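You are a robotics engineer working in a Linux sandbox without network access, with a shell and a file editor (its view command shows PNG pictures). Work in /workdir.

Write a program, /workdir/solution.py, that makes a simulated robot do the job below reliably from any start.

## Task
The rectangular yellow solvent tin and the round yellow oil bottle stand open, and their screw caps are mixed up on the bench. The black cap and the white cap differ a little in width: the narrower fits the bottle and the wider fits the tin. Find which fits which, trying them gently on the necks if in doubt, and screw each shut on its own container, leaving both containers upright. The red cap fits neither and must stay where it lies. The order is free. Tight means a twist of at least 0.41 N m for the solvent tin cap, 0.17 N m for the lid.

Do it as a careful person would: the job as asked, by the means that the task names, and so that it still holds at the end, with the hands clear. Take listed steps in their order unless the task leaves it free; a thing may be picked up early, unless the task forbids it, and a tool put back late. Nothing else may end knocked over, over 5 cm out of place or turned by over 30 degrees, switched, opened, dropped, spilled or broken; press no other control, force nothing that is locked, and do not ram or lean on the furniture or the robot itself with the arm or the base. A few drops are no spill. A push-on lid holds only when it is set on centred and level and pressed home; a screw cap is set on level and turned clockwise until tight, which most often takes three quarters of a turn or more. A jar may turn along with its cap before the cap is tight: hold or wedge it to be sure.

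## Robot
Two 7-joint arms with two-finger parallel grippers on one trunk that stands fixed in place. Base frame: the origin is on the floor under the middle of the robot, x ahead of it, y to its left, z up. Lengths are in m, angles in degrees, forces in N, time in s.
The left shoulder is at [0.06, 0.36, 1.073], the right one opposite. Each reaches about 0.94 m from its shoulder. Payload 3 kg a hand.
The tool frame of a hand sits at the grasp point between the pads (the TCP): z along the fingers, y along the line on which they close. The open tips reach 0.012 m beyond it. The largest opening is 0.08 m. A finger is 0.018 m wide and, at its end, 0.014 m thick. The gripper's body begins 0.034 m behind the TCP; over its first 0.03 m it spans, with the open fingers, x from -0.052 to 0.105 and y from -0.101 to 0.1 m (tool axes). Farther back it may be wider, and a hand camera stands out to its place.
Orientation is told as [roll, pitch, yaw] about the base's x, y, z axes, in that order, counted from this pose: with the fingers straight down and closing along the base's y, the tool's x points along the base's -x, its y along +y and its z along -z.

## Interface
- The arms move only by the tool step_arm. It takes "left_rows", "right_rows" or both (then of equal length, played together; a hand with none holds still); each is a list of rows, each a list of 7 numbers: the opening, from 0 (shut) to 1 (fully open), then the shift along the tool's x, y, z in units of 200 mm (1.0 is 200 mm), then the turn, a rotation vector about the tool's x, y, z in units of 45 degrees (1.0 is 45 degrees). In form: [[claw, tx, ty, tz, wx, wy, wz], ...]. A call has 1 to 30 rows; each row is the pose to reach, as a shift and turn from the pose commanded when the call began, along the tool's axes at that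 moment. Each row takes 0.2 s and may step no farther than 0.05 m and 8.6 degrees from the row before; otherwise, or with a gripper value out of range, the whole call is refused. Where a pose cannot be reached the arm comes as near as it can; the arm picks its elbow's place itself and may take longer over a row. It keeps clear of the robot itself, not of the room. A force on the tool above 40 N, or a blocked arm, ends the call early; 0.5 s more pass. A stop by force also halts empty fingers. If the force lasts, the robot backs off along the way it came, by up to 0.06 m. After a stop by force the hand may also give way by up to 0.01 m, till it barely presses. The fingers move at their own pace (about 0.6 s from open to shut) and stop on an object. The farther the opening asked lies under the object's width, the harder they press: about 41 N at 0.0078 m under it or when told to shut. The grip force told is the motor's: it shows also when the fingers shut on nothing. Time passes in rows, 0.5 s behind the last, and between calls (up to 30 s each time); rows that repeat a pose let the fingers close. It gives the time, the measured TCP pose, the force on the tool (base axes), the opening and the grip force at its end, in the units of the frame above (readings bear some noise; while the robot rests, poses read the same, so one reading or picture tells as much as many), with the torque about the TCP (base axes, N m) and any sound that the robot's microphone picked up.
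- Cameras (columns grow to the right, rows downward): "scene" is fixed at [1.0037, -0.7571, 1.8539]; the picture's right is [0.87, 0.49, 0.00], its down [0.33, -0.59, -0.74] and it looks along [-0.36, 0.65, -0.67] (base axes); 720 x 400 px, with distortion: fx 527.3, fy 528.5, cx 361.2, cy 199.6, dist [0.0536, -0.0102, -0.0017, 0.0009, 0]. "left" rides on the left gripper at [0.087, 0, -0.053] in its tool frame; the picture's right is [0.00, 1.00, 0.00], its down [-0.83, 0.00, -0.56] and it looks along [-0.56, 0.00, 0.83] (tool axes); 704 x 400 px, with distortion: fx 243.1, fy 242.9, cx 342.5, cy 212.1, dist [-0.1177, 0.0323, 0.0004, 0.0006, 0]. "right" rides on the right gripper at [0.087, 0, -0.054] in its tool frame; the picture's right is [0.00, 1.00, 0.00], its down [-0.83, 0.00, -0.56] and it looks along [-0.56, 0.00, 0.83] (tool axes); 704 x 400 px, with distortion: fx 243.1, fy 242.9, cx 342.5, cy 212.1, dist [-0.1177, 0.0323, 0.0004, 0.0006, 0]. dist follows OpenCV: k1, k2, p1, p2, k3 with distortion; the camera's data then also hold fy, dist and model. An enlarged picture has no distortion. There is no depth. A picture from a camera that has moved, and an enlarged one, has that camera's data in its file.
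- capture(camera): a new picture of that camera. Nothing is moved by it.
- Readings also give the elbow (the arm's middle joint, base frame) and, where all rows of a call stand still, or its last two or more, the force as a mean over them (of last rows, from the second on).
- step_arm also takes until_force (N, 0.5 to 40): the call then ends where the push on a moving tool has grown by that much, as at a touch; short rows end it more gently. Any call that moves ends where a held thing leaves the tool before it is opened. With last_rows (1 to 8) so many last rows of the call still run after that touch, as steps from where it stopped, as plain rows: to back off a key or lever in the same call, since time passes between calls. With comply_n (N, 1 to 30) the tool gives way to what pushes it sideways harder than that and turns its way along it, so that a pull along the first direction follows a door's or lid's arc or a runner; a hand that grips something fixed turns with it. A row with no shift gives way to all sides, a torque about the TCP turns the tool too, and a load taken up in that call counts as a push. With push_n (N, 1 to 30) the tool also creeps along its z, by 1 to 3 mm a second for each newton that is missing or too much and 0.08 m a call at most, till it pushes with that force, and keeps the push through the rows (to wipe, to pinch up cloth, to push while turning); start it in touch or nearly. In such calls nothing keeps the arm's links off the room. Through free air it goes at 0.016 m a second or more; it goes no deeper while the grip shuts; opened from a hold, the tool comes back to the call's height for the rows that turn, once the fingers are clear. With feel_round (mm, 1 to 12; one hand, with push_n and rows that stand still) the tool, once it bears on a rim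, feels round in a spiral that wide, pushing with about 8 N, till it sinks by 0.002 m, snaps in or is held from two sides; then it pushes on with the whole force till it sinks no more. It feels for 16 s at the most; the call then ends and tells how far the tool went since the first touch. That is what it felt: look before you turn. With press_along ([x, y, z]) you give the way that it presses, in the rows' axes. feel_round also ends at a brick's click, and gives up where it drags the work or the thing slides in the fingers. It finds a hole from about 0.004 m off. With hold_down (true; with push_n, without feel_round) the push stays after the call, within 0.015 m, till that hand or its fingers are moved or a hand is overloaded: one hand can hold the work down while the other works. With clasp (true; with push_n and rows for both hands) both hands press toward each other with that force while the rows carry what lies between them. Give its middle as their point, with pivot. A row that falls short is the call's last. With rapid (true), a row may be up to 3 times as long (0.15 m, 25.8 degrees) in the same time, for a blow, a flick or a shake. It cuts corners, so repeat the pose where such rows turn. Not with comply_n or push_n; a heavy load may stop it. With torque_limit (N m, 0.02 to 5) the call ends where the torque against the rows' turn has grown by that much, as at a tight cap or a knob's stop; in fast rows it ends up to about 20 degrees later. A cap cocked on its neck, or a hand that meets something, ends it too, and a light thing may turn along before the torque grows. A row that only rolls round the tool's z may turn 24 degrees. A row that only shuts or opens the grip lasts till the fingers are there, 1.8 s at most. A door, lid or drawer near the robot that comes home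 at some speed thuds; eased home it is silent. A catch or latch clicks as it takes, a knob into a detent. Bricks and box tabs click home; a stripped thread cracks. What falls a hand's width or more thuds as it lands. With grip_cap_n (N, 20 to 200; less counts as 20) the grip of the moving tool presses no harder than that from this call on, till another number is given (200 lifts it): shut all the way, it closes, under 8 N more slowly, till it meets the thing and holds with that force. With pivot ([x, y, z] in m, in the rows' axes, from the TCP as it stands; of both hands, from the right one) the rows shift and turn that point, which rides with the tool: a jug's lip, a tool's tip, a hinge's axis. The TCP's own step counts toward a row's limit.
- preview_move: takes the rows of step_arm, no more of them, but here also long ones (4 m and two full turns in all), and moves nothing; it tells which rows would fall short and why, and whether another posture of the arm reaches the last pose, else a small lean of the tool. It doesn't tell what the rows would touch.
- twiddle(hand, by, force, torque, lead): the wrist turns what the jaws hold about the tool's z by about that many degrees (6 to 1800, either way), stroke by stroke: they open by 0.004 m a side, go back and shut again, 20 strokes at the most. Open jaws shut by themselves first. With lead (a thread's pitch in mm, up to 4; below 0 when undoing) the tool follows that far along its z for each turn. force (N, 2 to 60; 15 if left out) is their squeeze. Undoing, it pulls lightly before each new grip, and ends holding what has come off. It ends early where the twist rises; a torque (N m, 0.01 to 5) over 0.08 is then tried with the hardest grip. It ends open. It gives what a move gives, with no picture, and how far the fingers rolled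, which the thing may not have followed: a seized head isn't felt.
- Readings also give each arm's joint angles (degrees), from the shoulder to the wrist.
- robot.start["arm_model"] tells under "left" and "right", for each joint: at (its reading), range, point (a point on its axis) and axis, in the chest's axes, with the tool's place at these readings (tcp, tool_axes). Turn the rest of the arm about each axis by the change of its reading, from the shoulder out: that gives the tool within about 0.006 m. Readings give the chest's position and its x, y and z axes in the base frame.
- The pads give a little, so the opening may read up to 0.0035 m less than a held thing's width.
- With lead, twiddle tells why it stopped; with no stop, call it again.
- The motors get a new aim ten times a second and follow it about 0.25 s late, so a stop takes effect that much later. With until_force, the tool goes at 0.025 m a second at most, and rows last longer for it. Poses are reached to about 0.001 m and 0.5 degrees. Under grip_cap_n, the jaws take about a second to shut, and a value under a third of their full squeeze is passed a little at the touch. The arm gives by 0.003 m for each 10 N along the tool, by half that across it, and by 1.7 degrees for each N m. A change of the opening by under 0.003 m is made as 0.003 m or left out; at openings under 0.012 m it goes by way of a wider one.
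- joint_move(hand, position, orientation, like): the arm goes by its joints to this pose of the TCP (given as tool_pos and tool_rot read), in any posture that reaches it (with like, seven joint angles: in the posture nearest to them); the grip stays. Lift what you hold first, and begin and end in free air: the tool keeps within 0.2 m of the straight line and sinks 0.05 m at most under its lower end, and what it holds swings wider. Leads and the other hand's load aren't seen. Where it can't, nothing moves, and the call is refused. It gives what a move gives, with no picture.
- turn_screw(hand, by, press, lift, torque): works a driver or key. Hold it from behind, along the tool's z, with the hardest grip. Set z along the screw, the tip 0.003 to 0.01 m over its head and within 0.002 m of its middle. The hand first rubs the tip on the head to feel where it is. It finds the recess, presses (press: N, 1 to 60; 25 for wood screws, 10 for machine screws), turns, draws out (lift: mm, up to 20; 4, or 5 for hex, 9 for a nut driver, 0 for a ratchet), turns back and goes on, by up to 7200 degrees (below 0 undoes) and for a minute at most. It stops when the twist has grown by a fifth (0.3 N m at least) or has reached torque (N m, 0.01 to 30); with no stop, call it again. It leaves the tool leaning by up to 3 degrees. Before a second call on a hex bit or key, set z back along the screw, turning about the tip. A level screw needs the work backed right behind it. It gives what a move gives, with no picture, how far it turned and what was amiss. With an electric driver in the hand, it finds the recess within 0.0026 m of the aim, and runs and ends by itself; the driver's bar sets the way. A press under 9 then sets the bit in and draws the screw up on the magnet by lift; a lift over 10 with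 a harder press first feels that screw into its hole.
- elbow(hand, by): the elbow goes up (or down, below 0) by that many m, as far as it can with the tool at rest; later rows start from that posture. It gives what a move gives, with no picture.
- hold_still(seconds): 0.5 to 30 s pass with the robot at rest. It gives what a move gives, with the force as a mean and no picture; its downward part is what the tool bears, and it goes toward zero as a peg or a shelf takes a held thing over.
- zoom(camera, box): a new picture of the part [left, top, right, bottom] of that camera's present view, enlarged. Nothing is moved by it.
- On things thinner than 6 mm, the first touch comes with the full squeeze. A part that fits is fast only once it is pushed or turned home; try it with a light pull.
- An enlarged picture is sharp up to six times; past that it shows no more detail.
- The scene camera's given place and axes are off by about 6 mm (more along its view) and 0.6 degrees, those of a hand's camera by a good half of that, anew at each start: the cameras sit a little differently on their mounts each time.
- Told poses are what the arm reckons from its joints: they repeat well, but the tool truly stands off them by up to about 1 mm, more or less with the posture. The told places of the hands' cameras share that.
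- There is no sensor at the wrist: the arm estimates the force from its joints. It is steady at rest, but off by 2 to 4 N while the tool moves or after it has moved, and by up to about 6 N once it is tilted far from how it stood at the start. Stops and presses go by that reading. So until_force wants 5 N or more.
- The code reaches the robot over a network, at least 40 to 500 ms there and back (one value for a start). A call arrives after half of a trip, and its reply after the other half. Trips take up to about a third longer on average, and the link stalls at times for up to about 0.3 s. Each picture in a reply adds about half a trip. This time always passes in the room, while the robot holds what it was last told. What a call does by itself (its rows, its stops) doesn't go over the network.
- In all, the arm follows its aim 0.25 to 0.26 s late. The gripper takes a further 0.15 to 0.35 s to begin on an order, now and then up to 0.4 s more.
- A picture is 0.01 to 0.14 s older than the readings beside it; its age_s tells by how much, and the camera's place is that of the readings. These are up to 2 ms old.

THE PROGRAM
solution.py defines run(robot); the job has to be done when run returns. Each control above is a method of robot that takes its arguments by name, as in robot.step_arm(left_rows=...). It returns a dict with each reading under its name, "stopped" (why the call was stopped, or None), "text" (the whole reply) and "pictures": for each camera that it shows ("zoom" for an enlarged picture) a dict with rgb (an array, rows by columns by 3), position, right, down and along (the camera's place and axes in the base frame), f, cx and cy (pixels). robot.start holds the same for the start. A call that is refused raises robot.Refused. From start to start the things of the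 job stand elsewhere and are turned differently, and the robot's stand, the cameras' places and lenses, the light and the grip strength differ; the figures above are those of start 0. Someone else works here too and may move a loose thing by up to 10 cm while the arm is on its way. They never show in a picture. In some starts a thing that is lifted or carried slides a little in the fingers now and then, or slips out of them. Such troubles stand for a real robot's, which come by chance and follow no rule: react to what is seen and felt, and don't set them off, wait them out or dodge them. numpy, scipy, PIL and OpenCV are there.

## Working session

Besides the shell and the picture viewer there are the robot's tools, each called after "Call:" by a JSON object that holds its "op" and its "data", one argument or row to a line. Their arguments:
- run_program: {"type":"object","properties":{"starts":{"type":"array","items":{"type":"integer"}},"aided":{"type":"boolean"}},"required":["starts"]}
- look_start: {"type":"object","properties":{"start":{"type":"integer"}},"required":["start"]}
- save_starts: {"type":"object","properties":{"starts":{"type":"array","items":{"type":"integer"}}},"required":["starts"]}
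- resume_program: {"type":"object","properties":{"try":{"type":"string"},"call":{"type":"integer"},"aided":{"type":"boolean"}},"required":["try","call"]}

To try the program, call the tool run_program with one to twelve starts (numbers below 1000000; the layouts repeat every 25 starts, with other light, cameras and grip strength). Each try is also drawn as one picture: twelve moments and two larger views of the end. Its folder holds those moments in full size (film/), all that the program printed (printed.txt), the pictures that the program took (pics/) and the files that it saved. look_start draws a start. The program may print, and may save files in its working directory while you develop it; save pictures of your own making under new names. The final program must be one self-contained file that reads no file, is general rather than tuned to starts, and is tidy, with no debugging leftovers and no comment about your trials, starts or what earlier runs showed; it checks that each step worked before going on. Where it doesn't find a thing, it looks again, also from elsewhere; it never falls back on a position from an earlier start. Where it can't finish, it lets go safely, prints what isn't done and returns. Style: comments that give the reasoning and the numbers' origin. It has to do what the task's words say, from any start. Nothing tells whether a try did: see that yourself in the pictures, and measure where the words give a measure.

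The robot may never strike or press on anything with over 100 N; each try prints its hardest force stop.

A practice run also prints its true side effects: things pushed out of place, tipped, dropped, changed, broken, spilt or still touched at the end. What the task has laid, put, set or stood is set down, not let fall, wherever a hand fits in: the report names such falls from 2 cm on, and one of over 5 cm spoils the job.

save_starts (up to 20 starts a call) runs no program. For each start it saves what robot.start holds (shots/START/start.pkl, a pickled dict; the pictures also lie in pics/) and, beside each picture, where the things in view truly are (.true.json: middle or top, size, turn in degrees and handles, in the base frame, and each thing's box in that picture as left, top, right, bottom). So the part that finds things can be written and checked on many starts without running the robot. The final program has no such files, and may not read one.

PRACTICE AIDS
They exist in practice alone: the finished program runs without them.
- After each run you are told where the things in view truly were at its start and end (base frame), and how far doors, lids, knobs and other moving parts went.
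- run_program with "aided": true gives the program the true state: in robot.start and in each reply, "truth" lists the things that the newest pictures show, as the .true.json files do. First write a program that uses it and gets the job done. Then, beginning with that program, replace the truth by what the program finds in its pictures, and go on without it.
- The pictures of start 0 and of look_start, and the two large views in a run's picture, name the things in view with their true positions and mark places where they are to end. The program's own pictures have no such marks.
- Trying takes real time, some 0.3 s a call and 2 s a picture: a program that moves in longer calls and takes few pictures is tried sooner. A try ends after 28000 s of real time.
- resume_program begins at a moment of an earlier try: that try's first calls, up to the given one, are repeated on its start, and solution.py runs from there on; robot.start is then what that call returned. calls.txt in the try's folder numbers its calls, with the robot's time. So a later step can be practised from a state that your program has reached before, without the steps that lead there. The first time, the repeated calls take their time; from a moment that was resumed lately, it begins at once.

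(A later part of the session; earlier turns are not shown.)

```bash
cd /workdir && cat src/e_job.py
```

```text
# --------------------------------------------------------------------- the job
# (left, right) poses for pictures of the bench's whole front strip. The later
# rounds look from other sides, and are used only while something is missing.
SURVEY = [[(Pose(x, left, 1.27, yaw), Pose(x, right, 1.27, -yaw)) for left, right in ((0.42, -0.12), (0.12, -0.42))]
          for x, yaw in ((0.64, 0), (0.68, 50), (0.68, -50), (0.5, 0))]
ENOUGH = {'tin': 0.5, 'bottle': 0.55, 'white': 0.68, 'black': 0.68, 'red': 0.6}     # match scores

# Tight is 0.41 and 0.17. Past that the twist climbs for some 15 degrees more to the thread's end,
# and there the fingers slip, at 0.5 to 0.9 on the tin and 0.4 to 0.5 on the bottle, so they strip
# nothing. The aims are for the mean over 40 degrees, well above the reading's drift of 0.1.
TWIST_AIM = {'tin': 0.44, 'bottle': 0.28}
TURNING_GRIP = {'tin': FULL_GRIP, 'bottle': 25}
# A cap drops onto its neck from up to 0.8 mm off, so tries 1.2 mm apart leave no gaps.
SEAT_TRIES = [np.zeros(3), *(0.0012 * heading(np.array([0, 180, 60, 240, 120, 300]))),
              *(0.0023 * heading(np.arange(0, 360, 30))), *(0.0034 * heading(np.arange(0, 360, 20)))]

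BODY_WIDTH, NECK_WIDTH = (0.055, 0.066), (0.02, 0.036)      # what a grip may read; a neck with or without its cap


def cap_reading(width):
    """What a grip on a cap may read: the pads give by up to 2 mm, and the other cap differs by 3 mm."""
    return width - 0.0028, width + 0.001


class Job:
    def __init__(self, robot):
        self.hands = Hands(robot)
        self.world = {}         # the things that stand on the bench
        self.exact = set()      # those seen from close by, which is better than a survey
        self.homes = {}
        self.shifted = set()
        self.colours = {}       # the cap for each container
        self.capped = set()     # containers whose cap is on the neck
        self.tight = set()
        self.doubts = []        # odd matches that a survey has been made for
        self.failures = []      # (hand, pose) of steps that went wrong
        self.once_bare = False  # cells of the bench that have been seen bare
        self.odds = np.float32(INLAND)      # lowered where a supposed cap was none
        self.planner = None
        self.steps = []         # what is left of the plan
        self.expected = {}      # the world for which that was planned

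    # ----- finding
    def find(self, views, name, tin):
        if name == 'bottle':
            return find_bottle(views, tin, self.colours[name] if name in self.capped else None)
        if name != 'tin':
            # Where the bench was once bare, a poorer match will do in a survey: the cap may lie on its side.
            return find_cap(views, name, self.odds * (1 + 0.3 * (self.once_bare & (len(views) > 1))))
        found, score = find_tin(views)
        if 'tin' in self.capped:    # the open mouth no longer tells the ends apart
            found = found._replace(yaw=wrap(tin.yaw + wrap(found.yaw - tin.yaw, 180)))
        return found, score

    def survey(self):
        """Find everything anew, and map the bench for the planner."""
        gone = [self.colours[name] for name in self.capped]
        wanted = [name for name in ENOUGH if name not in gone]
        views = []
        for stops in SURVEY:
            for left, right in stops:
                self.hands.approach({'left': [left], 'right': [right]})
                views += [self.hands.view(hand) for hand in SIDE]
            found = {}
            for name in wanted:
                thing, score = self.find(views, name, self.world.get('tin') if name == 'tin' else found.get('tin'))
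                if score > ENOUGH[name]:
                    found[name] = thing
            # What seems to have moved may only be hidden, so that takes a second round.
            moved = any(distance(found[name], self.world[name]) > 0.025 for name in found if name in self.world)
            if len(found) == len(wanted) and not (moved and stops is SURVEY[0]):
                break
        self.hands.go_home()
        missing = [name for name in wanted if name not in found and (name in CONTAINERS or name != 'red' and not self.colours)]
        if missing:
            raise Trouble('cannot find: ' + ', '.join(missing))

        for name, thing in found.items():
            if name in self.exact and name in self.world and same_place(thing, self.world[name], 0.008):
                found[name] = self.world[name]
            else:
                self.exact.discard(name)
                self.note(thing)
        self.world = found
        bare, edge = map_bench(views, found.values())
        self.once_bare |= bare
        self.planner = Planner(bare, edge, self.colours, self.homes, self.failures)

    def note(self, thing):
        """Take a thing's new place. Unless the robot has shifted a container, it belongs where it is found."""
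        if thing.name in CONTAINERS and thing.name not in self.shifted:
            self.homes[thing.name] = thing
        self.world[thing.name] = thing

    def size(self, colour):
        """Radius and height of a cap; the mean of both, till they have been told apart."""
        names = [name for name in CONTAINERS if self.colours.get(name, colour) == colour]
        return np.mean([(CAP_RADIUS[name], CAP_HEIGHT[name]) for name in names], 0)

    def circle(self, name):
        """Height, radius and darkness of the round edge by which a thing is located exactly."""
        if name in CONTAINERS:
            return RIM[name], MOUTH[name], True
        radius, height = self.size(name)
        return BENCH + height, radius, name == 'black'

    def sight(self, hand, name):
        """Locate a thing's axis in an enlarged picture. Gives (camera, centre, radius), or None."""
        thing = self.world[name]
        z, radius, dark = self.circle(name)
        picture = self.hands.zoom(hand, axis_of(thing, z), radius + 0.016)
        fit = fit_circle(picture, axis_of(thing, z), radius, dark)
        if fit is None:
            return None
        self.centre_on(name, fit[0])
        return (picture.origin, *fit)

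    def must_sight(self, hand, name):
        seen = self.sight(hand, name) or self.sight(hand, name)
        if not seen:
            raise Trouble(f'the {name} is not where it was')
        return seen

    def centre_on(self, name, axis):
        thing = self.world[name]
        dx, dy = axis[:2] - axis_of(thing)[:2]
        self.note(thing._replace(x=thing.x + dx, y=thing.y + dy))
        self.exact.add(name)

    def look(self, hand, name, pose):
        """Check from above a pose that a thing, and what stands round it, is where it should be."""
        self.hands.rise(hand)
        self.hands.approach({hand: [lookout(pose)]})
        views, tin = [self.hands.view(hand)], self.world['tin']
        for thing in besides(self.world, name):
            found, score = self.find(views, thing.name, tin)
            if score > ENOUGH[thing.name] + 0.1 and distance(found, thing) > 0.025 \
                    and all(distance(found, doubt) > 0.025 for doubt in self.doubts):
                self.doubts.append(found)
                raise Trouble(f'the {thing.name} seems to have been moved')
        if name in self.capped or name == 'tin':
            found, score = self.find(views, name, tin)
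            if score < ENOUGH[name] - 0.1 or not same_place(found, self.world[name], 0.02):
                raise Trouble(f'the {name} is not where it was')
            if name not in self.capped or name not in self.exact or not same_place(found, self.world[name], 0.005):
                self.note(found)
        if self.world[name].tilt == 90:
            cap = self.world[name]
            picture = self.hands.zoom(hand, axis_of(cap, CAP_TOP), 0.035)
            found = fit_attitude([picture], self.hands.wood[hand], cap, *self.size(name))
            if not found or distance(found, cap) > 0.008:
                raise Trouble(f'the {name} is not where it was')
        elif name not in self.capped:
            self.must_sight(hand, name)

    def calibrate(self, hand, name, poses):
        """Find how the camera really sits, from an open mouth seen at several yaws.

        The mouth's known size gives the camera's height. The mouth stays put, so
        whatever part of its apparent place turns with the hand is the camera's offset.
        """
        seen = []
        for pose in poses:
            self.hands.approach({hand: [pose]})
            seen.append((self.hands.frame(hand)[1], *self.must_sight(hand, name)))
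        axes, cameras, centres, radii = map(np.array, zip(*seen))
        heights = cameras[:, 2] - RIM[name]
        too_high = np.mean(heights * (1 - MOUTH[name] / radii))
        points = (cameras + (centres - cameras) * (1 - too_high / heights)[:, None])[:, :2].ravel()
        terms = np.concatenate([np.c_[np.eye(2), turn[:2, :2]] for turn in axes])
        fit = np.linalg.lstsq(terms, points, rcond=None)[0]
        if np.abs(terms @ fit - points).max() > 0.004:
            raise Trouble(f'the {name} moved while it was being measured')
        self.hands.misfit[hand] += [*fit[2:], -too_high]
        self.centre_on(name, fit)

    def overlook(self, hand, thing):
        """An upright pose over a thing, or as near as the arm reaches, with the camera looking outward."""
        line = axis_of(thing)[:2] - shoulder(hand)[:2]
        x, y = shoulder(hand)[:2] + unit(line) * min(np.linalg.norm(line), 0.75)
        return Pose(x, y, 1.11, np.degrees(np.arctan2(line[1], line[0])))

    def walk_round(self, cap):
        """Bring the nearer hand's camera to one side of a cap after another, as a container may hide it."""
        hand = nearer_hand(cap)
        pose = self.overlook(hand, cap)
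        for turn in (0, 70, -70, -140):
            self.hands.approach({hand: [lookout(pose._replace(yaw=pose.yaw + SIDE[hand] * turn))]})
            yield hand

    def discount(self, cap):
        """A close look has not borne this cap out, so the next survey prefers other places."""
        self.odds[np.hypot(GRID_X - cap.x, GRID_Y - cap.y) < 0.025] *= 0.8
        del self.world[cap.name]
        raise Trouble(f'cannot make out the {cap.name} cap')

    def inspect(self, colour):
        """See how a cap lies that has fallen, been tipped or been moved by someone."""
        cap = self.world[colour]
        pictures = [self.hands.zoom(hand, axis_of(cap, CAP_TOP), 0.035) for hand in self.walk_round(cap)]
        self.hands.go_home()
        found = fit_attitude(pictures, self.hands.wood[nearer_hand(cap)], cap, *self.size(colour))
        if not found:
            self.discount(cap)
        self.note(found)
        self.exact.add(colour)

    def prepare(self):
        """Calibrate both cameras, then measure the two caps: the wider is the tin's."""
        for hand in SIDE:
            for name in sorted(CONTAINERS, key=lambda name: np.linalg.norm(axis_of(self.world[name]) - shoulder(hand))):
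                pose = self.overlook(hand, self.world[name])
                try:        # a mouth beyond reach shows between the fingers, or well to their side
                    self.calibrate(hand, name, [pose._replace(yaw=pose.yaw + turn) for turn in (-90, 0, 90)])
                    break
                except Trouble as trouble:
                    print('Looking elsewhere:', trouble)
            else:
                raise Trouble(f'could not calibrate the {hand} camera')
            self.hands.go_home()
        radii = {}
        for colour in ('white', 'black'):
            for hand in self.walk_round(self.world[colour]):
                seen = self.sight(hand, colour)
                if seen:
                    radii[colour] = seen[2]
                    break
            else:
                self.discount(self.world[colour])
            self.hands.go_home()
        if abs(radii['white'] - radii['black']) < 0.0006:
            raise Trouble('could not tell the caps apart')
        self.colours = dict(zip(('bottle', 'tin'), sorted(radii, key=radii.get)))
        print(', '.join(f'the {colour} cap is {2000 * radii[colour]:.1f} mm wide and goes on the {name}'
                        for name, colour in self.colours.items()))

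    # ----- handling
    def take(self, planned, grasp):
        """Grip a thing from above, where it is now. Gives the hand's pose."""
        hands, hand, name = self.hands, grasp.hand, planned.name

        def aim():
            pose = carried(grasp.pose, planned, self.world[name])
            if self.planner.room(Sweep(hand, (hover(pose), pose), grasp.opening), besides(self.world, name)) < 0.002:
                raise Trouble(f'there is no room to take the {name} as planned')
            return pose

        hands.opening[hand] = grasp.opening
        self.look(hand, name, grasp.pose)
        hands.go(hand, hover(aim()))
        if name not in CONTAINERS and not grasp.pose.pitch:
            # Seen from the same height as the neck will be, what is left of the camera's error cancels.
            hands.lower(hand, aim()._replace(z=CAP_TOP + SIGHT))
            self.must_sight(hand, name)
        pose = aim()
        if name == 'bottle' and name in self.capped:    # the cap keeps the fingers off the shoulder for 4 mm more
            pose = pose._replace(z=pose.z - 0.004)
        hands.lower(hand, pose)
        hands.settle(hand, pose)
        if name in CONTAINERS:
            hands.grip(hand, *(BODY_WIDTH if grasp.opening == OPEN else NECK_WIDTH))
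        else:
            radius, height = self.size(name)
            by_ends = planned.tilt == 90 and abs(wrap(grasp.pose.yaw - planned.yaw, 180)) > 45
            hands.grip(hand, *cap_reading(height if by_ends else 2 * radius))
        return pose

    def set_down(self, hand, pose):
        """Lower a held thing to the bench by touch, and let go. It may have slid down the pads by 20 mm."""
        height = self.hands.touch(hand, pose._replace(z=pose.z - 0.004))
        if self.hands.holds(hand) and height > pose.z + 0.022:
            raise Trouble('something is in the way under the hand')
        self.hands.release(hand)

    def shift(self, step):
        hands, hand, name = self.hands, step.grasp.hand, step.thing.name
        taken = self.take(step.thing, step.grasp)
        way = [taken._replace(z=step.way[0].z), *step.way[1:]]
        way = [pose._replace(z=pose.z + taken.z - step.grasp.pose.z) for pose in way]
        self.shifted.add(name)
        self.exact.discard(name)
        try:
            hands.go(hand, way[0], step=0.004)
            hands.go(hand, *way[1:], step=0.012, turn=4)       # slowly enough not to slop
            self.set_down(hand, way[-1]._replace(z=taken.z))
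        except Trouble:
            now = hands.pose(hand)
            if hands.holds(hand):
                passed = int(np.argmin([distance(now, pose) + 0.001 * abs(now.yaw - pose.yaw) for pose in way]))
                hands.follow({hand: way[passed::-1]}, step=0.012, turn=4)
                self.set_down(hand, taken)
            self.world[name] = self.world[name]._replace(yaw=self.world[name].yaw + hands.pose(hand).yaw - taken.yaw)
            raise
        self.world[name] = step.goal
        if not step.thing.tilt:
            self.exact.add(name)
        hands.go_home()

    def close(self, step):
        """Hold a container, fetch its cap and screw it on."""
        step = self.hold(step)
        hands, hand, name = self.hands, step.hand, step.thing.name
        turn = stance(step.thing, hand, step.yaw)[1]
        turn = turn._replace(yaw=turn.yaw + SWING)
        for tries_left in (3, 2, 1, 0):
            try:
                self.screw(hand, name, self.start_cap(hand, name, turn, step.grasp))
                break
            except Trouble as trouble:
                self.check_neck(hand, name, turn)
                if not (tries_left and name in self.capped and hands.holds(OTHER[hand])):
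                    raise
                print('Taking the cap again:', trouble)
        self.tight.add(name)
        hands.go_home()

    def hold(self, step):
        """Grip a container from the side, while the turning hand watches it. Gives the step as it is now."""
        hands, hand, holder, name = self.hands, step.hand, OTHER[step.hand], step.thing.name
        hands.change_posture(holder, READY[holder], HOLDING_JOINTS)
        _, turn = stance(self.world[name], hand, step.yaw)
        self.look(hand, name, turn)
        if name not in self.capped:
            over = Pose(*axis_of(self.world[name], RIM[name] + SIGHT), turn.yaw)
            hands.go(hand, hover(over))
            self.calibrate(hand, name, [over._replace(yaw=turn.yaw + SIDE[hand] * by) for by in (120, 60, 0)])
        step = self.planner.closing(self.world, name)
        if not step or step.hand != hand:
            raise Trouble(f'there is no room to close the {name} as planned')

        hold, turn = stance(step.thing, hand, step.yaw)
        hands.travel(hand, standoff(turn))
        hands.go(holder, hover(hold))
        if name not in self.capped:
            self.must_sight(hand, name)
        if not same_place(self.world[name], step.thing, 0.004):
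            raise Trouble(f'the {name} has been moved')
        hands.lower(holder, hold)
        hands.grip(holder, *BODY_WIDTH)
        return step

    def start_cap(self, hand, name, turn, grasp):
        """Take the cap, from the bench or where it sits on the neck, and start it. Gives the pose for turning it."""
        hands, colour = self.hands, self.colours[name]
        if name in self.capped:
            taken, hands.opening[hand] = turn, AJAR
            hands.travel(hand, hover(turn))
            hands.lower(hand, turn)
            hands.grip(hand, *cap_reading(2 * CAP_RADIUS[name]))
            if hands.is_fast(hand):
                return turn
        else:
            taken = self.take(self.world[colour], grasp)
            self.exact.discard(colour)
        try:
            turn = self.seat(hand, name, turn)
        except Trouble:
            if hands.holds(hand):
                hands.travel(hand, hover(taken))
                hands.lower(hand, taken._replace(z=taken.z + LOW))
                self.set_down(hand, taken)
            raise
        self.note_capped(name)
        return turn

    def note_capped(self, name):
        self.capped.add(name)
        self.world.pop(self.colours[name], None)

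    def check_neck(self, hand, name, turn):
        """After a mishap the cap may or may not be on the neck. It is not if the mouth shows."""
        self.hands.release(hand)
        self.hands.travel(hand, hover(turn))
        self.hands.lower(hand, turn._replace(z=RIM[name] + SIGHT))
        if self.sight(hand, name) or self.sight(hand, name):
            self.capped.discard(name)
        else:
            self.note_capped(name)

    def seat(self, hand, name, turn):
        """Set the held cap over the neck, down to the start of the thread. Gives the pose for turning it."""
        hands = self.hands
        hands.travel(hand, hover(turn))
        hands.go(hand, turn._replace(z=RIM[name] + SIGHT), step=0.015)
        mouth = self.must_sight(hand, name)[1]
        tcp, axes = hands.frame(hand)
        picture = hands.zoom(hand, tcp + 0.01 * axes[:, 2], 0.02)
        held = [0, 0, held_cap_depth(picture, tcp, axes, CAP_RADIUS[name], CAP_HEIGHT[name])]
        if not hands.holds(hand):
            raise Trouble('the cap has slipped out')
        level = tool_axes(turn.yaw, 0.0)
        for offset in SEAT_TRIES:
            above = Pose(*(mouth - level @ (held + offset) + [0, 0, 0.003]), turn.yaw)
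            hands.go(hand, above, step=0.008)
            hands.settle(hand, above)
            sunk = above.z - 0.003 - hands.touch(hand, above._replace(z=above.z - 0.016))
            if 0.0028 < sunk < 0.012:       # a cap that is over the neck sinks by 5 to 9 mm
                hands.roll(hand, 2 * SWING, push_n=5)       # a light push makes the thread take
                if hands.is_fast(hand):
                    return turn._replace(x=mouth[0], y=mouth[1])
            hands.go(hand, hands.pose(hand)._replace(z=above.z), step=0.004)
        raise Trouble(f'the cap did not go onto the {name}')

    def screw(self, hand, name, turn):
        """Turn a started cap clockwise, stroke by stroke, until its twist is well past tight."""
        hands, width, twists = self.hands, 2 * CAP_RADIUS[name], []
        for stroke in range(12):
            hands.release(hand, width + 0.012)
            hands.go(hand, turn)
            hands.settle(hand, turn)
            # The thread is under a turn long, so from the sixth stroke on it is the fingers that slip.
            hands.grip(hand, width - 0.0035, width + 0.002, TURNING_GRIP[name] if stroke < 5 else FULL_GRIP)
            slack = hands.twist(hand)
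            for _ in range(6):
                hands.roll(hand, SWING / 3)
                twists.append(hands.twist(hand) - slack)
                if not (hands.holds(hand) and hands.holds(OTHER[hand])):
                    raise Trouble(f'lost hold of the {name}')
                if sum(twists[-4:]) / 4 > TWIST_AIM[name]:
                    return
        raise Trouble(f'the cap on the {name} does not get tight')

    def choose(self, only_tidy):
        """Plan what can be done now. A tumbled cap is righted first."""
        names, stuck = [], []
        for name in CONTAINERS:
            cap = self.world.get(self.colours[name])
            if name in self.tight or only_tidy:
                continue
            steps = cap and cap.tilt and self.planner.righting(self.world, cap)
            if steps:
                return steps
            (names if name in self.capped or cap and not cap.tilt else stuck).append(name)
        steps, undone = self.planner.plan(self.world, names)
        if not steps and stuck:
            raise Trouble(f'cannot find or reach the {self.colours[stuck[0]]} cap')
        if not steps and undone:
            raise Trouble('found no way to go on')
        return steps

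    def advance(self, only_tidy):
        """Look, plan and carry out the next step. True once nothing is left that can be done."""
        self.survey()
        if not self.colours:
            self.prepare()
            return False
        for colour in sorted(set(self.colours.values()) & set(self.world) - self.exact):
            self.inspect(colour)
        steps, self.steps = self.steps, []
        if not steps or self.world.keys() != self.expected.keys() \
                or not all(same_place(thing, self.expected[name], 0.012) for name, thing in self.world.items()):
            steps, self.expected = self.choose(only_tidy), dict(self.world)
            if not steps:
                return True
        step = steps[0]
        try:
            (self.shift if isinstance(step, Shift) else self.close)(step)
        except Trouble:
            self.failures.append(step.grasp[1:3] if isinstance(step, Shift)
                                 else (step.hand, stance(step.thing, step.hand, step.yaw)[1]))
            raise
        self.steps, self.expected = steps[1:], self.planner.after(self.expected, [step])
        return False

    def undone(self):
        faults = [f'the {name} is not screwed shut' for name in CONTAINERS if name not in self.tight]
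        return faults + [f'the {name} is not back in its place' for name, home in self.homes.items()
                         if astray(self.world[name], home)]


def nearer_hand(thing):
    return 'left' if thing.y > 0 else 'right'


def same_place(a, b, within):
    return distance(a, b) < within and abs(wrap(a.yaw - b.yaw)) < 500 * within and a.tilt == b.tilt


def run(robot):
    job, troubles = Job(robot), 0
    for _ in range(70):
        try:
            if job.advance(only_tidy=troubles > 15):
                break
        except (Trouble, robot.Refused) as trouble:
            print('Starting over:', trouble)
            with suppress(Trouble):
                job.hands.go_home()
            troubles += 1
            if troubles > 19:
                break
    faults = job.undone()
    print('Not done: ' + '; '.join(faults) if faults else 'Both containers are shut tight and in their places.')
```

```bash
cd /workdir; cat mk.sh; wc -l src/*; cat src/a_head.py src/b_vision.py
```

```text
#!/bin/sh
cd /workdir
cat src/a_head.py src/b_vision.py src/c_plan.py src/d_hands.py src/e_job.py "$@" > solution.py && python3 -c "import ast;ast.parse(open('solution.py').read())"
   74 src/a_head.py
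  309 src/b_vision.py
  540 src/c_plan.py
  199 src/d_hands.py
  493 src/e_job.py
 1615 total
"""Screw the right cap on the solvent tin and on the oil bottle.

A container turns along with its cap long before the cap is tight, so one hand
holds it from the side while the other, pointing down, sets the cap on and
turns it. Both hands reach only the middle of the bench in these postures, so
a planner first works out which container has to be shifted where. Everything
is located with the hand cameras, and looked at again just before it is touched.

Lengths are in m, angles in degrees, forces in N, torques in N m.
"""
import time
from collections import namedtuple
from contextlib import suppress
from functools import lru_cache, partial
from itertools import chain, combinations, combinations_with_replacement, islice, product

import cv2
import numpy as np
from scipy import ndimage
from scipy.optimize import least_squares
from scipy.spatial.transform import Rotation

# ------------------------------------------------------------------ the things
# Measured sizes. Heights are above the floor.
BENCH = 0.86
TIN_HALF = (0.0555, 0.0305)
TIN_PLATE = 1.029               # the grey top of the tin
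TIN_NECK_OFFSET = 0.0275        # from the tin's middle, along its long side
BOTTLE_RADIUS = 0.031
JAR_RADIUS, JAR_TOP = 0.030, 0.93
RED_RADIUS, RED_TOP = 0.0175, 0.882
CAP_TOP = 0.875                                 # of either loose cap on the bench, to 1 mm
CAP_RADIUS = {'tin': 0.0165, 'bottle': 0.015}   # by the container that the cap fits
CAP_HEIGHT = {'tin': 0.014, 'bottle': 0.016}
RIM = {'tin': 1.043, 'bottle': 1.008}           # height of the neck's rim
MOUTH = {'tin': 0.01157, 'bottle': 0.01067}     # radius of the opening
CONTAINERS = ('tin', 'bottle')

# A thing's place. The tin's yaw points from its middle to its neck. A cap that has fallen may
# lie on its side (tilt 90), with its closed end towards its yaw, or upside down (tilt 180).
Thing = namedtuple('Thing', 'name x y yaw tilt', defaults=(0.0, 0))


class Trouble(Exception):
    """A step did not work out; the hands withdraw and the job is planned anew."""


def heading(angle):
    """Level unit vector(s) at this angle from the base's x."""
    a = np.radians(angle)
    return np.stack([np.cos(a), np.sin(a), 0 * a], -1)


def wrap(angle, period=360.0):
    return (angle + period / 2) % period - period / 2


def unit(vectors):
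    return vectors / np.linalg.norm(vectors, axis=-1, keepdims=True)


def axis_of(thing, z=0.0):
    """The point at height z on the axis of a cap or of a container's neck."""
    offset = TIN_NECK_OFFSET if thing.name == 'tin' else 0.0
    return np.array([thing.x, thing.y, z]) + offset * heading(thing.yaw)


def box_distance(dx, dy, yaw, half):
    """Signed distance of points (dx, dy) from a turned rectangle at the origin."""
    c, s = np.cos(np.radians(yaw)), np.sin(np.radians(yaw))
    a, b = np.abs(dx * c + dy * s) - half[0], np.abs(dy * c - dx * s) - half[1]
    return np.hypot(np.maximum(a, 0), np.maximum(b, 0)) + np.minimum(np.maximum(a, b), 0)


# ---------------------------------------------------------------------- seeing
CELL = 0.0025
GRID_X, GRID_Y = np.meshgrid(np.arange(0.42, 1.0, CELL), np.arange(-0.65, 0.65, CELL), indexing='ij')
STRIP = (GRID_X > 0.66) & (GRID_X < 0.78) & (np.abs(GRID_Y) < 0.45)     # mostly bare wood
INLAND = (GRID_X < 0.96) & (np.abs(GRID_Y) < 0.62)     # nearer to the grid's rim, any dark corner looks like a disc


def ramp(value, zero, one):
    return np.clip((value - zero) / (one - zero), 0, 1)


def kernel_offsets(reach):
    n = int(np.ceil(reach / CELL))
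    return np.mgrid[-n:n + 1, -n:n + 1] * CELL


def mean_over(image, kernel):
    kernel = kernel.astype(np.float32)
    return cv2.filter2D(image, -1, kernel / kernel.sum(), borderType=cv2.BORDER_CONSTANT)


def ring_mean(image, inner, outer):
    """For every cell of a plan, the mean over a ring (inner 0: a disc) around it."""
    r = np.hypot(*kernel_offsets(outer))
    return mean_over(image, (r >= inner) & (r <= outer))


class Picture:
    """A picture with the geometry of its camera."""

    def __init__(self, data):
        self.rgb = data['rgb'].astype(np.float32)
        self.origin = np.array(data['position'])
        self.axes = np.array([data['right'], data['down'], data['along']])
        self.focal = np.array([data['f'], data.get('fy', data['f'])])
        self.centre = np.array([data['cx'], data['cy']])
        self.dist = data.get('dist', np.zeros(5))

    def pixels(self, points):
        q = (np.asarray(points) - self.origin) @ self.axes.T
        depth = np.maximum(q[..., 2], 1e-3)
        x, y = q[..., 0] / depth, q[..., 1] / depth
        k1, k2, p1, p2 = self.dist[:4]
        r2 = x * x + y * y
        gain = 1 + k1 * r2 + k2 * r2 * r2
        return np.stack([x * gain + 2 * p1 * x * y + p2 * (r2 + 2 * x * x),
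                         y * gain + 2 * p2 * x * y + p1 * (r2 + 2 * y * y)], -1) * self.focal + self.centre

    def sample(self, image, points):
        """Values of an image of this picture at a 2-D array of points; 0 outside."""
        where = np.clip(self.pixels(points), -9, 9999).astype(np.float32)
        return cv2.remap(image, where, None, cv2.INTER_LINEAR)


class View(Picture):
    """A whole hand picture, sorted by colour and laid out as plans of the bench.

    Colours are log ratios against the bench's wood, which cancels the light and
    the camera's cast. Against wood, blue/green is about +0.4 for anything grey,
    +0.2 for the floor and below -0.7 for the yellow containers; red/green is
    about -0.2 for grey and +1 for the red cap.
    """

    def __init__(self, data, wood=None):
        super().__init__(data)
        log = np.log(cv2.GaussianBlur(self.rgb, (0, 0), 0.6) + 4)
        tone = np.dstack([log[..., 0] - log[..., 1], log[..., 2] - log[..., 1], log[..., 1]])
        seen = np.ones(tone.shape[:2], np.float32)
        rows, columns = np.indices(seen.shape) - self.centre[::-1, None, None]
        seen[(rows > 62) & (np.abs(columns) > 52)] = 0      # the hand's own fingers, opened
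        self.layers = {'seen': seen}
        self.plans = {}
        strip = self.sample(tone, self.cells(BENCH))[STRIP & (self.plan('seen', BENCH) > 0.99)]
        self.wood = np.median(strip[:, :2], 0) if wood is None else wood
        red, blue = tone[..., 0] - self.wood[0], tone[..., 1] - self.wood[1]
        woody = ramp(np.abs(red), 0.14, 0.08) * ramp(blue, 0.14, 0.08) * ramp(blue, -0.35, -0.2)
        light = tone[..., 2] - np.median(tone[..., 2][woody > 0.5])
        grey = ramp(blue, 0.16, 0.28) * ramp(red, -0.04, -0.11)
        self.layers.update(
            light=light,
            wood=woody * ramp(light, -0.8, -0.6),
            yellow=ramp(blue, -0.3, -0.5) * ramp(red, 0.25, 0.12),
            metal=grey * ramp(light, -1.0, -0.7),
            white=grey * ramp(light, -0.4, -0.15),
            black=ramp(blue, 0.0, 0.15) * ramp(red, 0.15, 0.05) * ramp(light, -0.3, -0.55),
            red=ramp(red, 0.3, 0.6) * ramp(blue, -0.2, 0.0))

    @staticmethod
    def cells(z):
        return np.dstack([GRID_X, GRID_Y, np.full_like(GRID_X, z)])

    def plan(self, layer, z):
        """A layer seen from straight above, true to scale for whatever is at height z."""
        if (layer, z) not in self.plans:
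            image = (self.layers[layer] * self.layers['seen']).astype(np.float32)
            self.plans[layer, z] = self.sample(image, self.cells(z))
        return self.plans[layer, z]


def agreed(scores):
    """The two best views count in each cell, since one thing may hide another in the rest."""
    return np.sort(scores, 0)[-2:].mean(0)


def peak(scores):
    """(x, y, score) of the best cell in several views' score plans."""
    score = agreed(scores)
    i, j = np.unravel_index(np.argmax(score), score.shape)
    near = (np.hypot(GRID_X - GRID_X[i, j], GRID_Y - GRID_Y[i, j]) < 0.012) & (score >= score[i, j] - 0.04)
    return float(GRID_X[near].mean()), float(GRID_Y[near].mean()), float(score[i, j])


def find_cap(views, colour, odds):
    """A disc of the cap's colour and size, with none of that colour but wood round it; weighted by cell."""
    r, z = (RED_RADIUS, RED_TOP) if colour == 'red' else (0.0158, CAP_TOP)
    scores = []
    for view in views:
        own = view.plan(colour, z)
        disc = ring_mean(own, 0, r - 0.001) - 1.5 * ring_mean(own, r + 0.005, r + 0.012)
        on_wood = ramp(ring_mean(view.plan('wood', z), r + 0.005, r + 0.015), -0.5, 0.4)
        scores.append(disc * on_wood * odds)
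    x, y, score = peak(scores)
    return Thing(colour, x, y), score


def find_tin(views):
    """A grey rectangle of the tin's size at the tin's height, with the tin's body under it."""
    dx, dy = kernel_offsets(0.08)
    tops = [view.plan('metal', TIN_PLATE) for view in views]
    feet = [ramp(ring_mean(view.plan('yellow', BENCH) + view.plan('metal', BENCH), 0, 0.025), 0.0, 0.5)
            for view in views]

    def match(yaw):
        edge = box_distance(dx, dy, yaw, TIN_HALF)
        kernel = np.where(np.abs(edge) < 0.012, -np.sign(edge), 0).astype(np.float32)
        kernel[kernel > 0] /= (kernel > 0).sum()
        kernel[kernel < 0] /= (kernel < 0).sum()
        x, y, score = peak([cv2.filter2D(top, -1, kernel, borderType=cv2.BORDER_CONSTANT) * foot
                            for top, foot in zip(tops, feet)])
        return score, x, y, yaw

    rough = max(map(match, range(0, 180, 12)))[3]
    score, x, y, yaw = max(map(match, range(rough - 6, rough + 7)))

    def yellow_inside(tin):
        spot = axis_of(tin)
        mouth = np.hypot(GRID_X - spot[0], GRID_Y - spot[1]) < 0.015
        return sum((view.plan('seen', RIM['tin']) - view.plan('metal', RIM['tin']))[mouth].mean() for view in views)

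    return max((Thing('tin', x, y, float(wrap(yaw + turn))) for turn in (0, 180)), key=yellow_inside), score


def find_bottle(views, tin, cap=None):
    """Yellow at the bottle's shoulder and foot, and no wider, under a yellow neck or a cap of this colour."""
    scores = []
    for view in views:
        yellow = view.layers['yellow'] * view.layers['seen']
        if tin:     # its yellow is left out
            corners = [[tin.x, tin.y, z] + a * (TIN_HALF[0] + 0.004) * heading(tin.yaw)
                       + b * (TIN_HALF[1] + 0.004) * heading(tin.yaw + 90)
                       for a, b, z in product((-1, 1), (-1, 1), (BENCH, TIN_PLATE))]
            outline = np.clip(view.pixels(corners), -9999, 9999).astype(np.int32)
            cv2.fillConvexPoly(yellow, cv2.convexHull(outline), 0.0)
        foot, shoulder, neck = (view.sample(yellow, view.cells(z)) for z in (BENCH + 0.005, 0.965, 1.002))
        body = ring_mean(shoulder, 0, 0.029)
        top = 0.2 * ring_mean(neck, 0, 0.011)
        if cap:     # it hides up to half of the shoulder
            top = 0.4 * ramp(body, 0.15, 0.4) * ring_mean(view.plan(cap, 1.004), 0, 0.014)
        scores.append(0.6 * body - 0.3 * ring_mean(shoulder, 0.034, 0.044) + 0.2 * ring_mean(foot, 0, 0.029) + top)
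    x, y, score = peak(scores)
    return Thing('bottle', x, y), score


def find_glass(views):
    """Cells where a clear glass jar may stand. Only its rim shows, as a thin dark ring."""
    scores = []
    for view in views:
        lines = cv2.morphologyEx(view.layers['light'], cv2.MORPH_BLACKHAT, np.ones((5, 5), np.uint8))
        view.layers['lines'] = ramp(lines, 0.06, 0.25)
        plan = view.plan('lines', JAR_TOP)
        ring = ring_mean(plan, JAR_RADIUS - 0.003, JAR_RADIUS + 0.001) \
            - 0.6 * (ring_mean(plan, 0.015, JAR_RADIUS - 0.006) + ring_mean(plan, JAR_RADIUS + 0.004, 0.042))
        on_wood = ramp(ring_mean(view.plan('wood', JAR_TOP), 0, 0.045), 0.3, 0.6)
        scores.append(ndimage.maximum_filter(ring, 3) * on_wood)
    return ring_mean(np.float32(agreed(scores) > 0.22), 0, JAR_RADIUS + 0.002) > 1e-4


def map_bench(views, things):
    """The cells that are bare wood once these things are taken away, and the x of the bench's front edge."""
    wood = np.max([view.plan('wood', BENCH) for view in views], 0) > 0.5
    bare = ~ndimage.binary_opening(~wood, np.ones((6, 6)))      # specks under 15 mm do not count
    share = wood[:, np.abs(GRID_Y[0]) < 0.45].mean(1)
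    edge = float(GRID_X[np.argmax(ndimage.minimum_filter1d(share, 8, origin=-4) > 0.7), 0])
    bare &= ~find_glass(views)
    for thing in things:
        dx, dy = GRID_X - thing.x, GRID_Y - thing.y
        radius = BOTTLE_RADIUS if thing.name == 'bottle' else RED_RADIUS
        bare |= (box_distance(dx, dy, thing.yaw, TIN_HALF) if thing.name == 'tin' else np.hypot(dx, dy) - radius) < 0.012
    return bare, edge


def edges_along(picture, image, points, normals, reach):
    """Sub-pixel offset of the steepest rise of the image along each normal, and that rise."""
    steps = np.linspace(-reach, reach, 41)
    profile = picture.sample(image, points[:, None] + steps[:, None] * normals[:, None])
    slope = np.gradient(profile, axis=1)
    best = np.clip(np.argmax(slope, 1), 1, len(steps) - 2)
    before, top, after = (slope[np.arange(len(best)), best + k] for k in (-1, 0, 1))
    shift = np.clip(0.5 * (after - before) / np.maximum(2 * top - before - after, 1e-6), -1, 1)
    return steps[best] + shift * (steps[1] - steps[0]), top


def fit_circle(picture, guess, radius, dark_inside, reach=0.014):
    """Centre and radius of a level circle at the guess's height, or None if there is none."""
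    image = cv2.GaussianBlur(np.log(picture.rgb.mean(2) + 10), (0, 0), 1.2) * (1 if dark_inside else -1)
    normals = heading(np.arange(0, 360, 5.0))

    # Every shift and a few sizes are tried for the ring with the most edge under it.
    step = 0.0004
    span = np.arange(-reach, reach, step)
    centres = guess + np.stack(np.meshgrid(span, span, [0.0]), -1).reshape(-1, 1, 3)
    best = (-1.0,)
    for r in radius * np.arange(0.88, 1.13, 0.03):
        outside, inside = (picture.sample(image, centres + (r + d) * normals) for d in (step, -step))
        score = np.tanh((outside - inside) / 0.25).mean(1)
        best = max(best, (score.max(), int(score.argmax()), r))
    score, centre, r = best[0], centres[best[1], 0], best[2]

    for window in (0.001, 0.001, 0.0005):
        offset, rise = edges_along(picture, image, centre + r * normals, normals, window)
        weight = ramp(rise, 0.2 * np.median(rise), 0.8 * np.median(rise) + 1e-6)    # faint edges mislead
        fit = least_squares(lambda p: weight * (normals[:, :2] @ p[:2] + p[2] - offset), np.zeros(3),
                            loss='cauchy', f_scale=0.0001)
        centre, r = centre + [*fit.x[:2], 0], r + fit.x[2]
    agreeing = np.mean((np.abs(fit.fun) < 0.00025) & (weight > 0.3))
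    return (centre, r) if score > 0.45 and agreeing > 0.55 and abs(r / radius - 1) < 0.12 else None


def held_cap_depth(picture, tcp, axes, radius, height):
    """How far beyond the TCP a held cap's underside lies, by its outline; it may have slid in the fingers."""
    image = cv2.GaussianBlur(np.log(picture.rgb + 10), (0, 0), 1.2)
    near = heading(np.arange(-45, 46, 5.0))
    outline = np.r_[(radius - 0.0005) * near, (0.0012 - radius) * near - [0, 0, height]]
    depths = np.arange(0.008, 0.026, 0.0002)
    outlines = tcp + (outline + np.outer(depths, [0, 0, 1])[:, None]) @ axes.T
    above, below = (picture.sample(image, outlines + d * axes[:, 2]) for d in (-0.0003, 0.0003))
    return depths[np.tanh(np.abs(above - below).mean(2) / 0.2).mean(1).argmax()]


def cap_rims(cap, radius, height, angles):
    """Points at these angles on the rim of a cap's closed end and of its open end, and its axis."""
    if cap.tilt == 90:
        middle, axis, up = axis_of(cap, BENCH + radius), heading(cap.yaw), np.array([0, 0, 1.0])
    else:
        middle, axis, up = axis_of(cap, BENCH + height / 2), np.array([0, 0, 1.0]), heading(0.0)
    ring = radius * heading(angles)[:, :2] @ [up, np.cross(axis, up)]
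    return middle + np.multiply.outer([height / 2, -height / 2], axis)[:, None] + ring, axis


def fit_attitude(pictures, wood, cap, radius, height):
    """How a cap lies, from enlarged pictures taken from several sides; None if it is not there.

    Its outline tells flat from on its side. Only what faces up is sure to look
    grey: the upright faces mirror the wood.
    """
    cell, n = 0.0005, 100
    level = axis_of(cap, CAP_TOP)
    ground = level + cell * np.dstack([*np.mgrid[-n:n + 1, -n:n + 1], np.zeros((2 * n + 1,) * 2)])
    logs = [np.log(cv2.GaussianBlur(picture.rgb, (0, 0), 1.2) + 4) for picture in pictures]
    plans = [picture.sample(ramp(log[..., 2] - log[..., 1] - wood[1], 0.12, 0.3).astype(np.float32), ground)
             for picture, log in zip(pictures, logs)]

    def outline(picture, points):
        rays = points.reshape(-1, 3) - picture.origin
        cells = (picture.origin + rays * (CAP_TOP - picture.origin[2]) / rays[:, 2:] - level) / cell + n
        hull = cv2.convexHull(np.round(cells[:, 1::-1]).astype(np.int32))
        return cv2.fillConvexPoly(np.zeros(ground.shape[:2], np.uint8), hull, 1)

    def match(guess):
        rims, _ = cap_rims(guess, radius, height, np.arange(0, 360, 10.0))
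        top = cap_rims(guess, radius, height, np.arange(-60, 61, 10.0))[0] if guess.tilt else rims[0]
        scores = []
        for picture, plan in zip(pictures, plans):
            whole = outline(picture, rims)
            around = cv2.dilate(whole, np.ones((13, 13), np.uint8)) - whole
            scores.append(mean_over(plan, outline(picture, top)) - 2 * mean_over(plan, around))
        i, j = np.unravel_index(np.argmax(agreed(scores)), ground.shape[:2])
        found = guess._replace(x=float(ground[i, j, 0]), y=float(ground[i, j, 1]))
        return agreed(scores)[i, j], found, [score[i, j] for score in scores]

    guesses = [cap._replace(yaw=0.0, tilt=0)] + [cap._replace(yaw=yaw, tilt=90) for yaw in range(0, 180, 4)]
    score, cap, scores = max(map(match, guesses))
    if score < 0.5:
        return None

    # The end that is best seen is open if its rim, 3 mm thick, is lighter than what lies within.
    rims, axis = cap_rims(cap, radius, height, np.arange(0, 360, 10.0))
    facing = [axis @ unit(picture.origin - level) * (own > score - 0.2) for picture, own in zip(pictures, scores)]
    best = int(np.argmax(np.abs(facing)))
    rim = rims[int(facing[best] < 0)]
    shifts = cell * np.stack(np.meshgrid(range(-3, 4), range(-3, 4), [0]), -1).reshape(-1, 1, 3)
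    outer, inner = (pictures[best].sample(logs[best].mean(2), rim + shifts - inset * (rim - rim.mean(0)) / radius)
                    for inset in (0.0015, 0.0042))
    is_open = np.percentile(outer - inner, 35, axis=1).max() > 0.13     # over 0.2 if open, under 0.08 if closed
    if not cap.tilt:
        return cap._replace(tilt=180 * int(is_open))
    return cap._replace(yaw=float(wrap(cap.yaw + 180 * (is_open == (facing[best] > 0)))))
```

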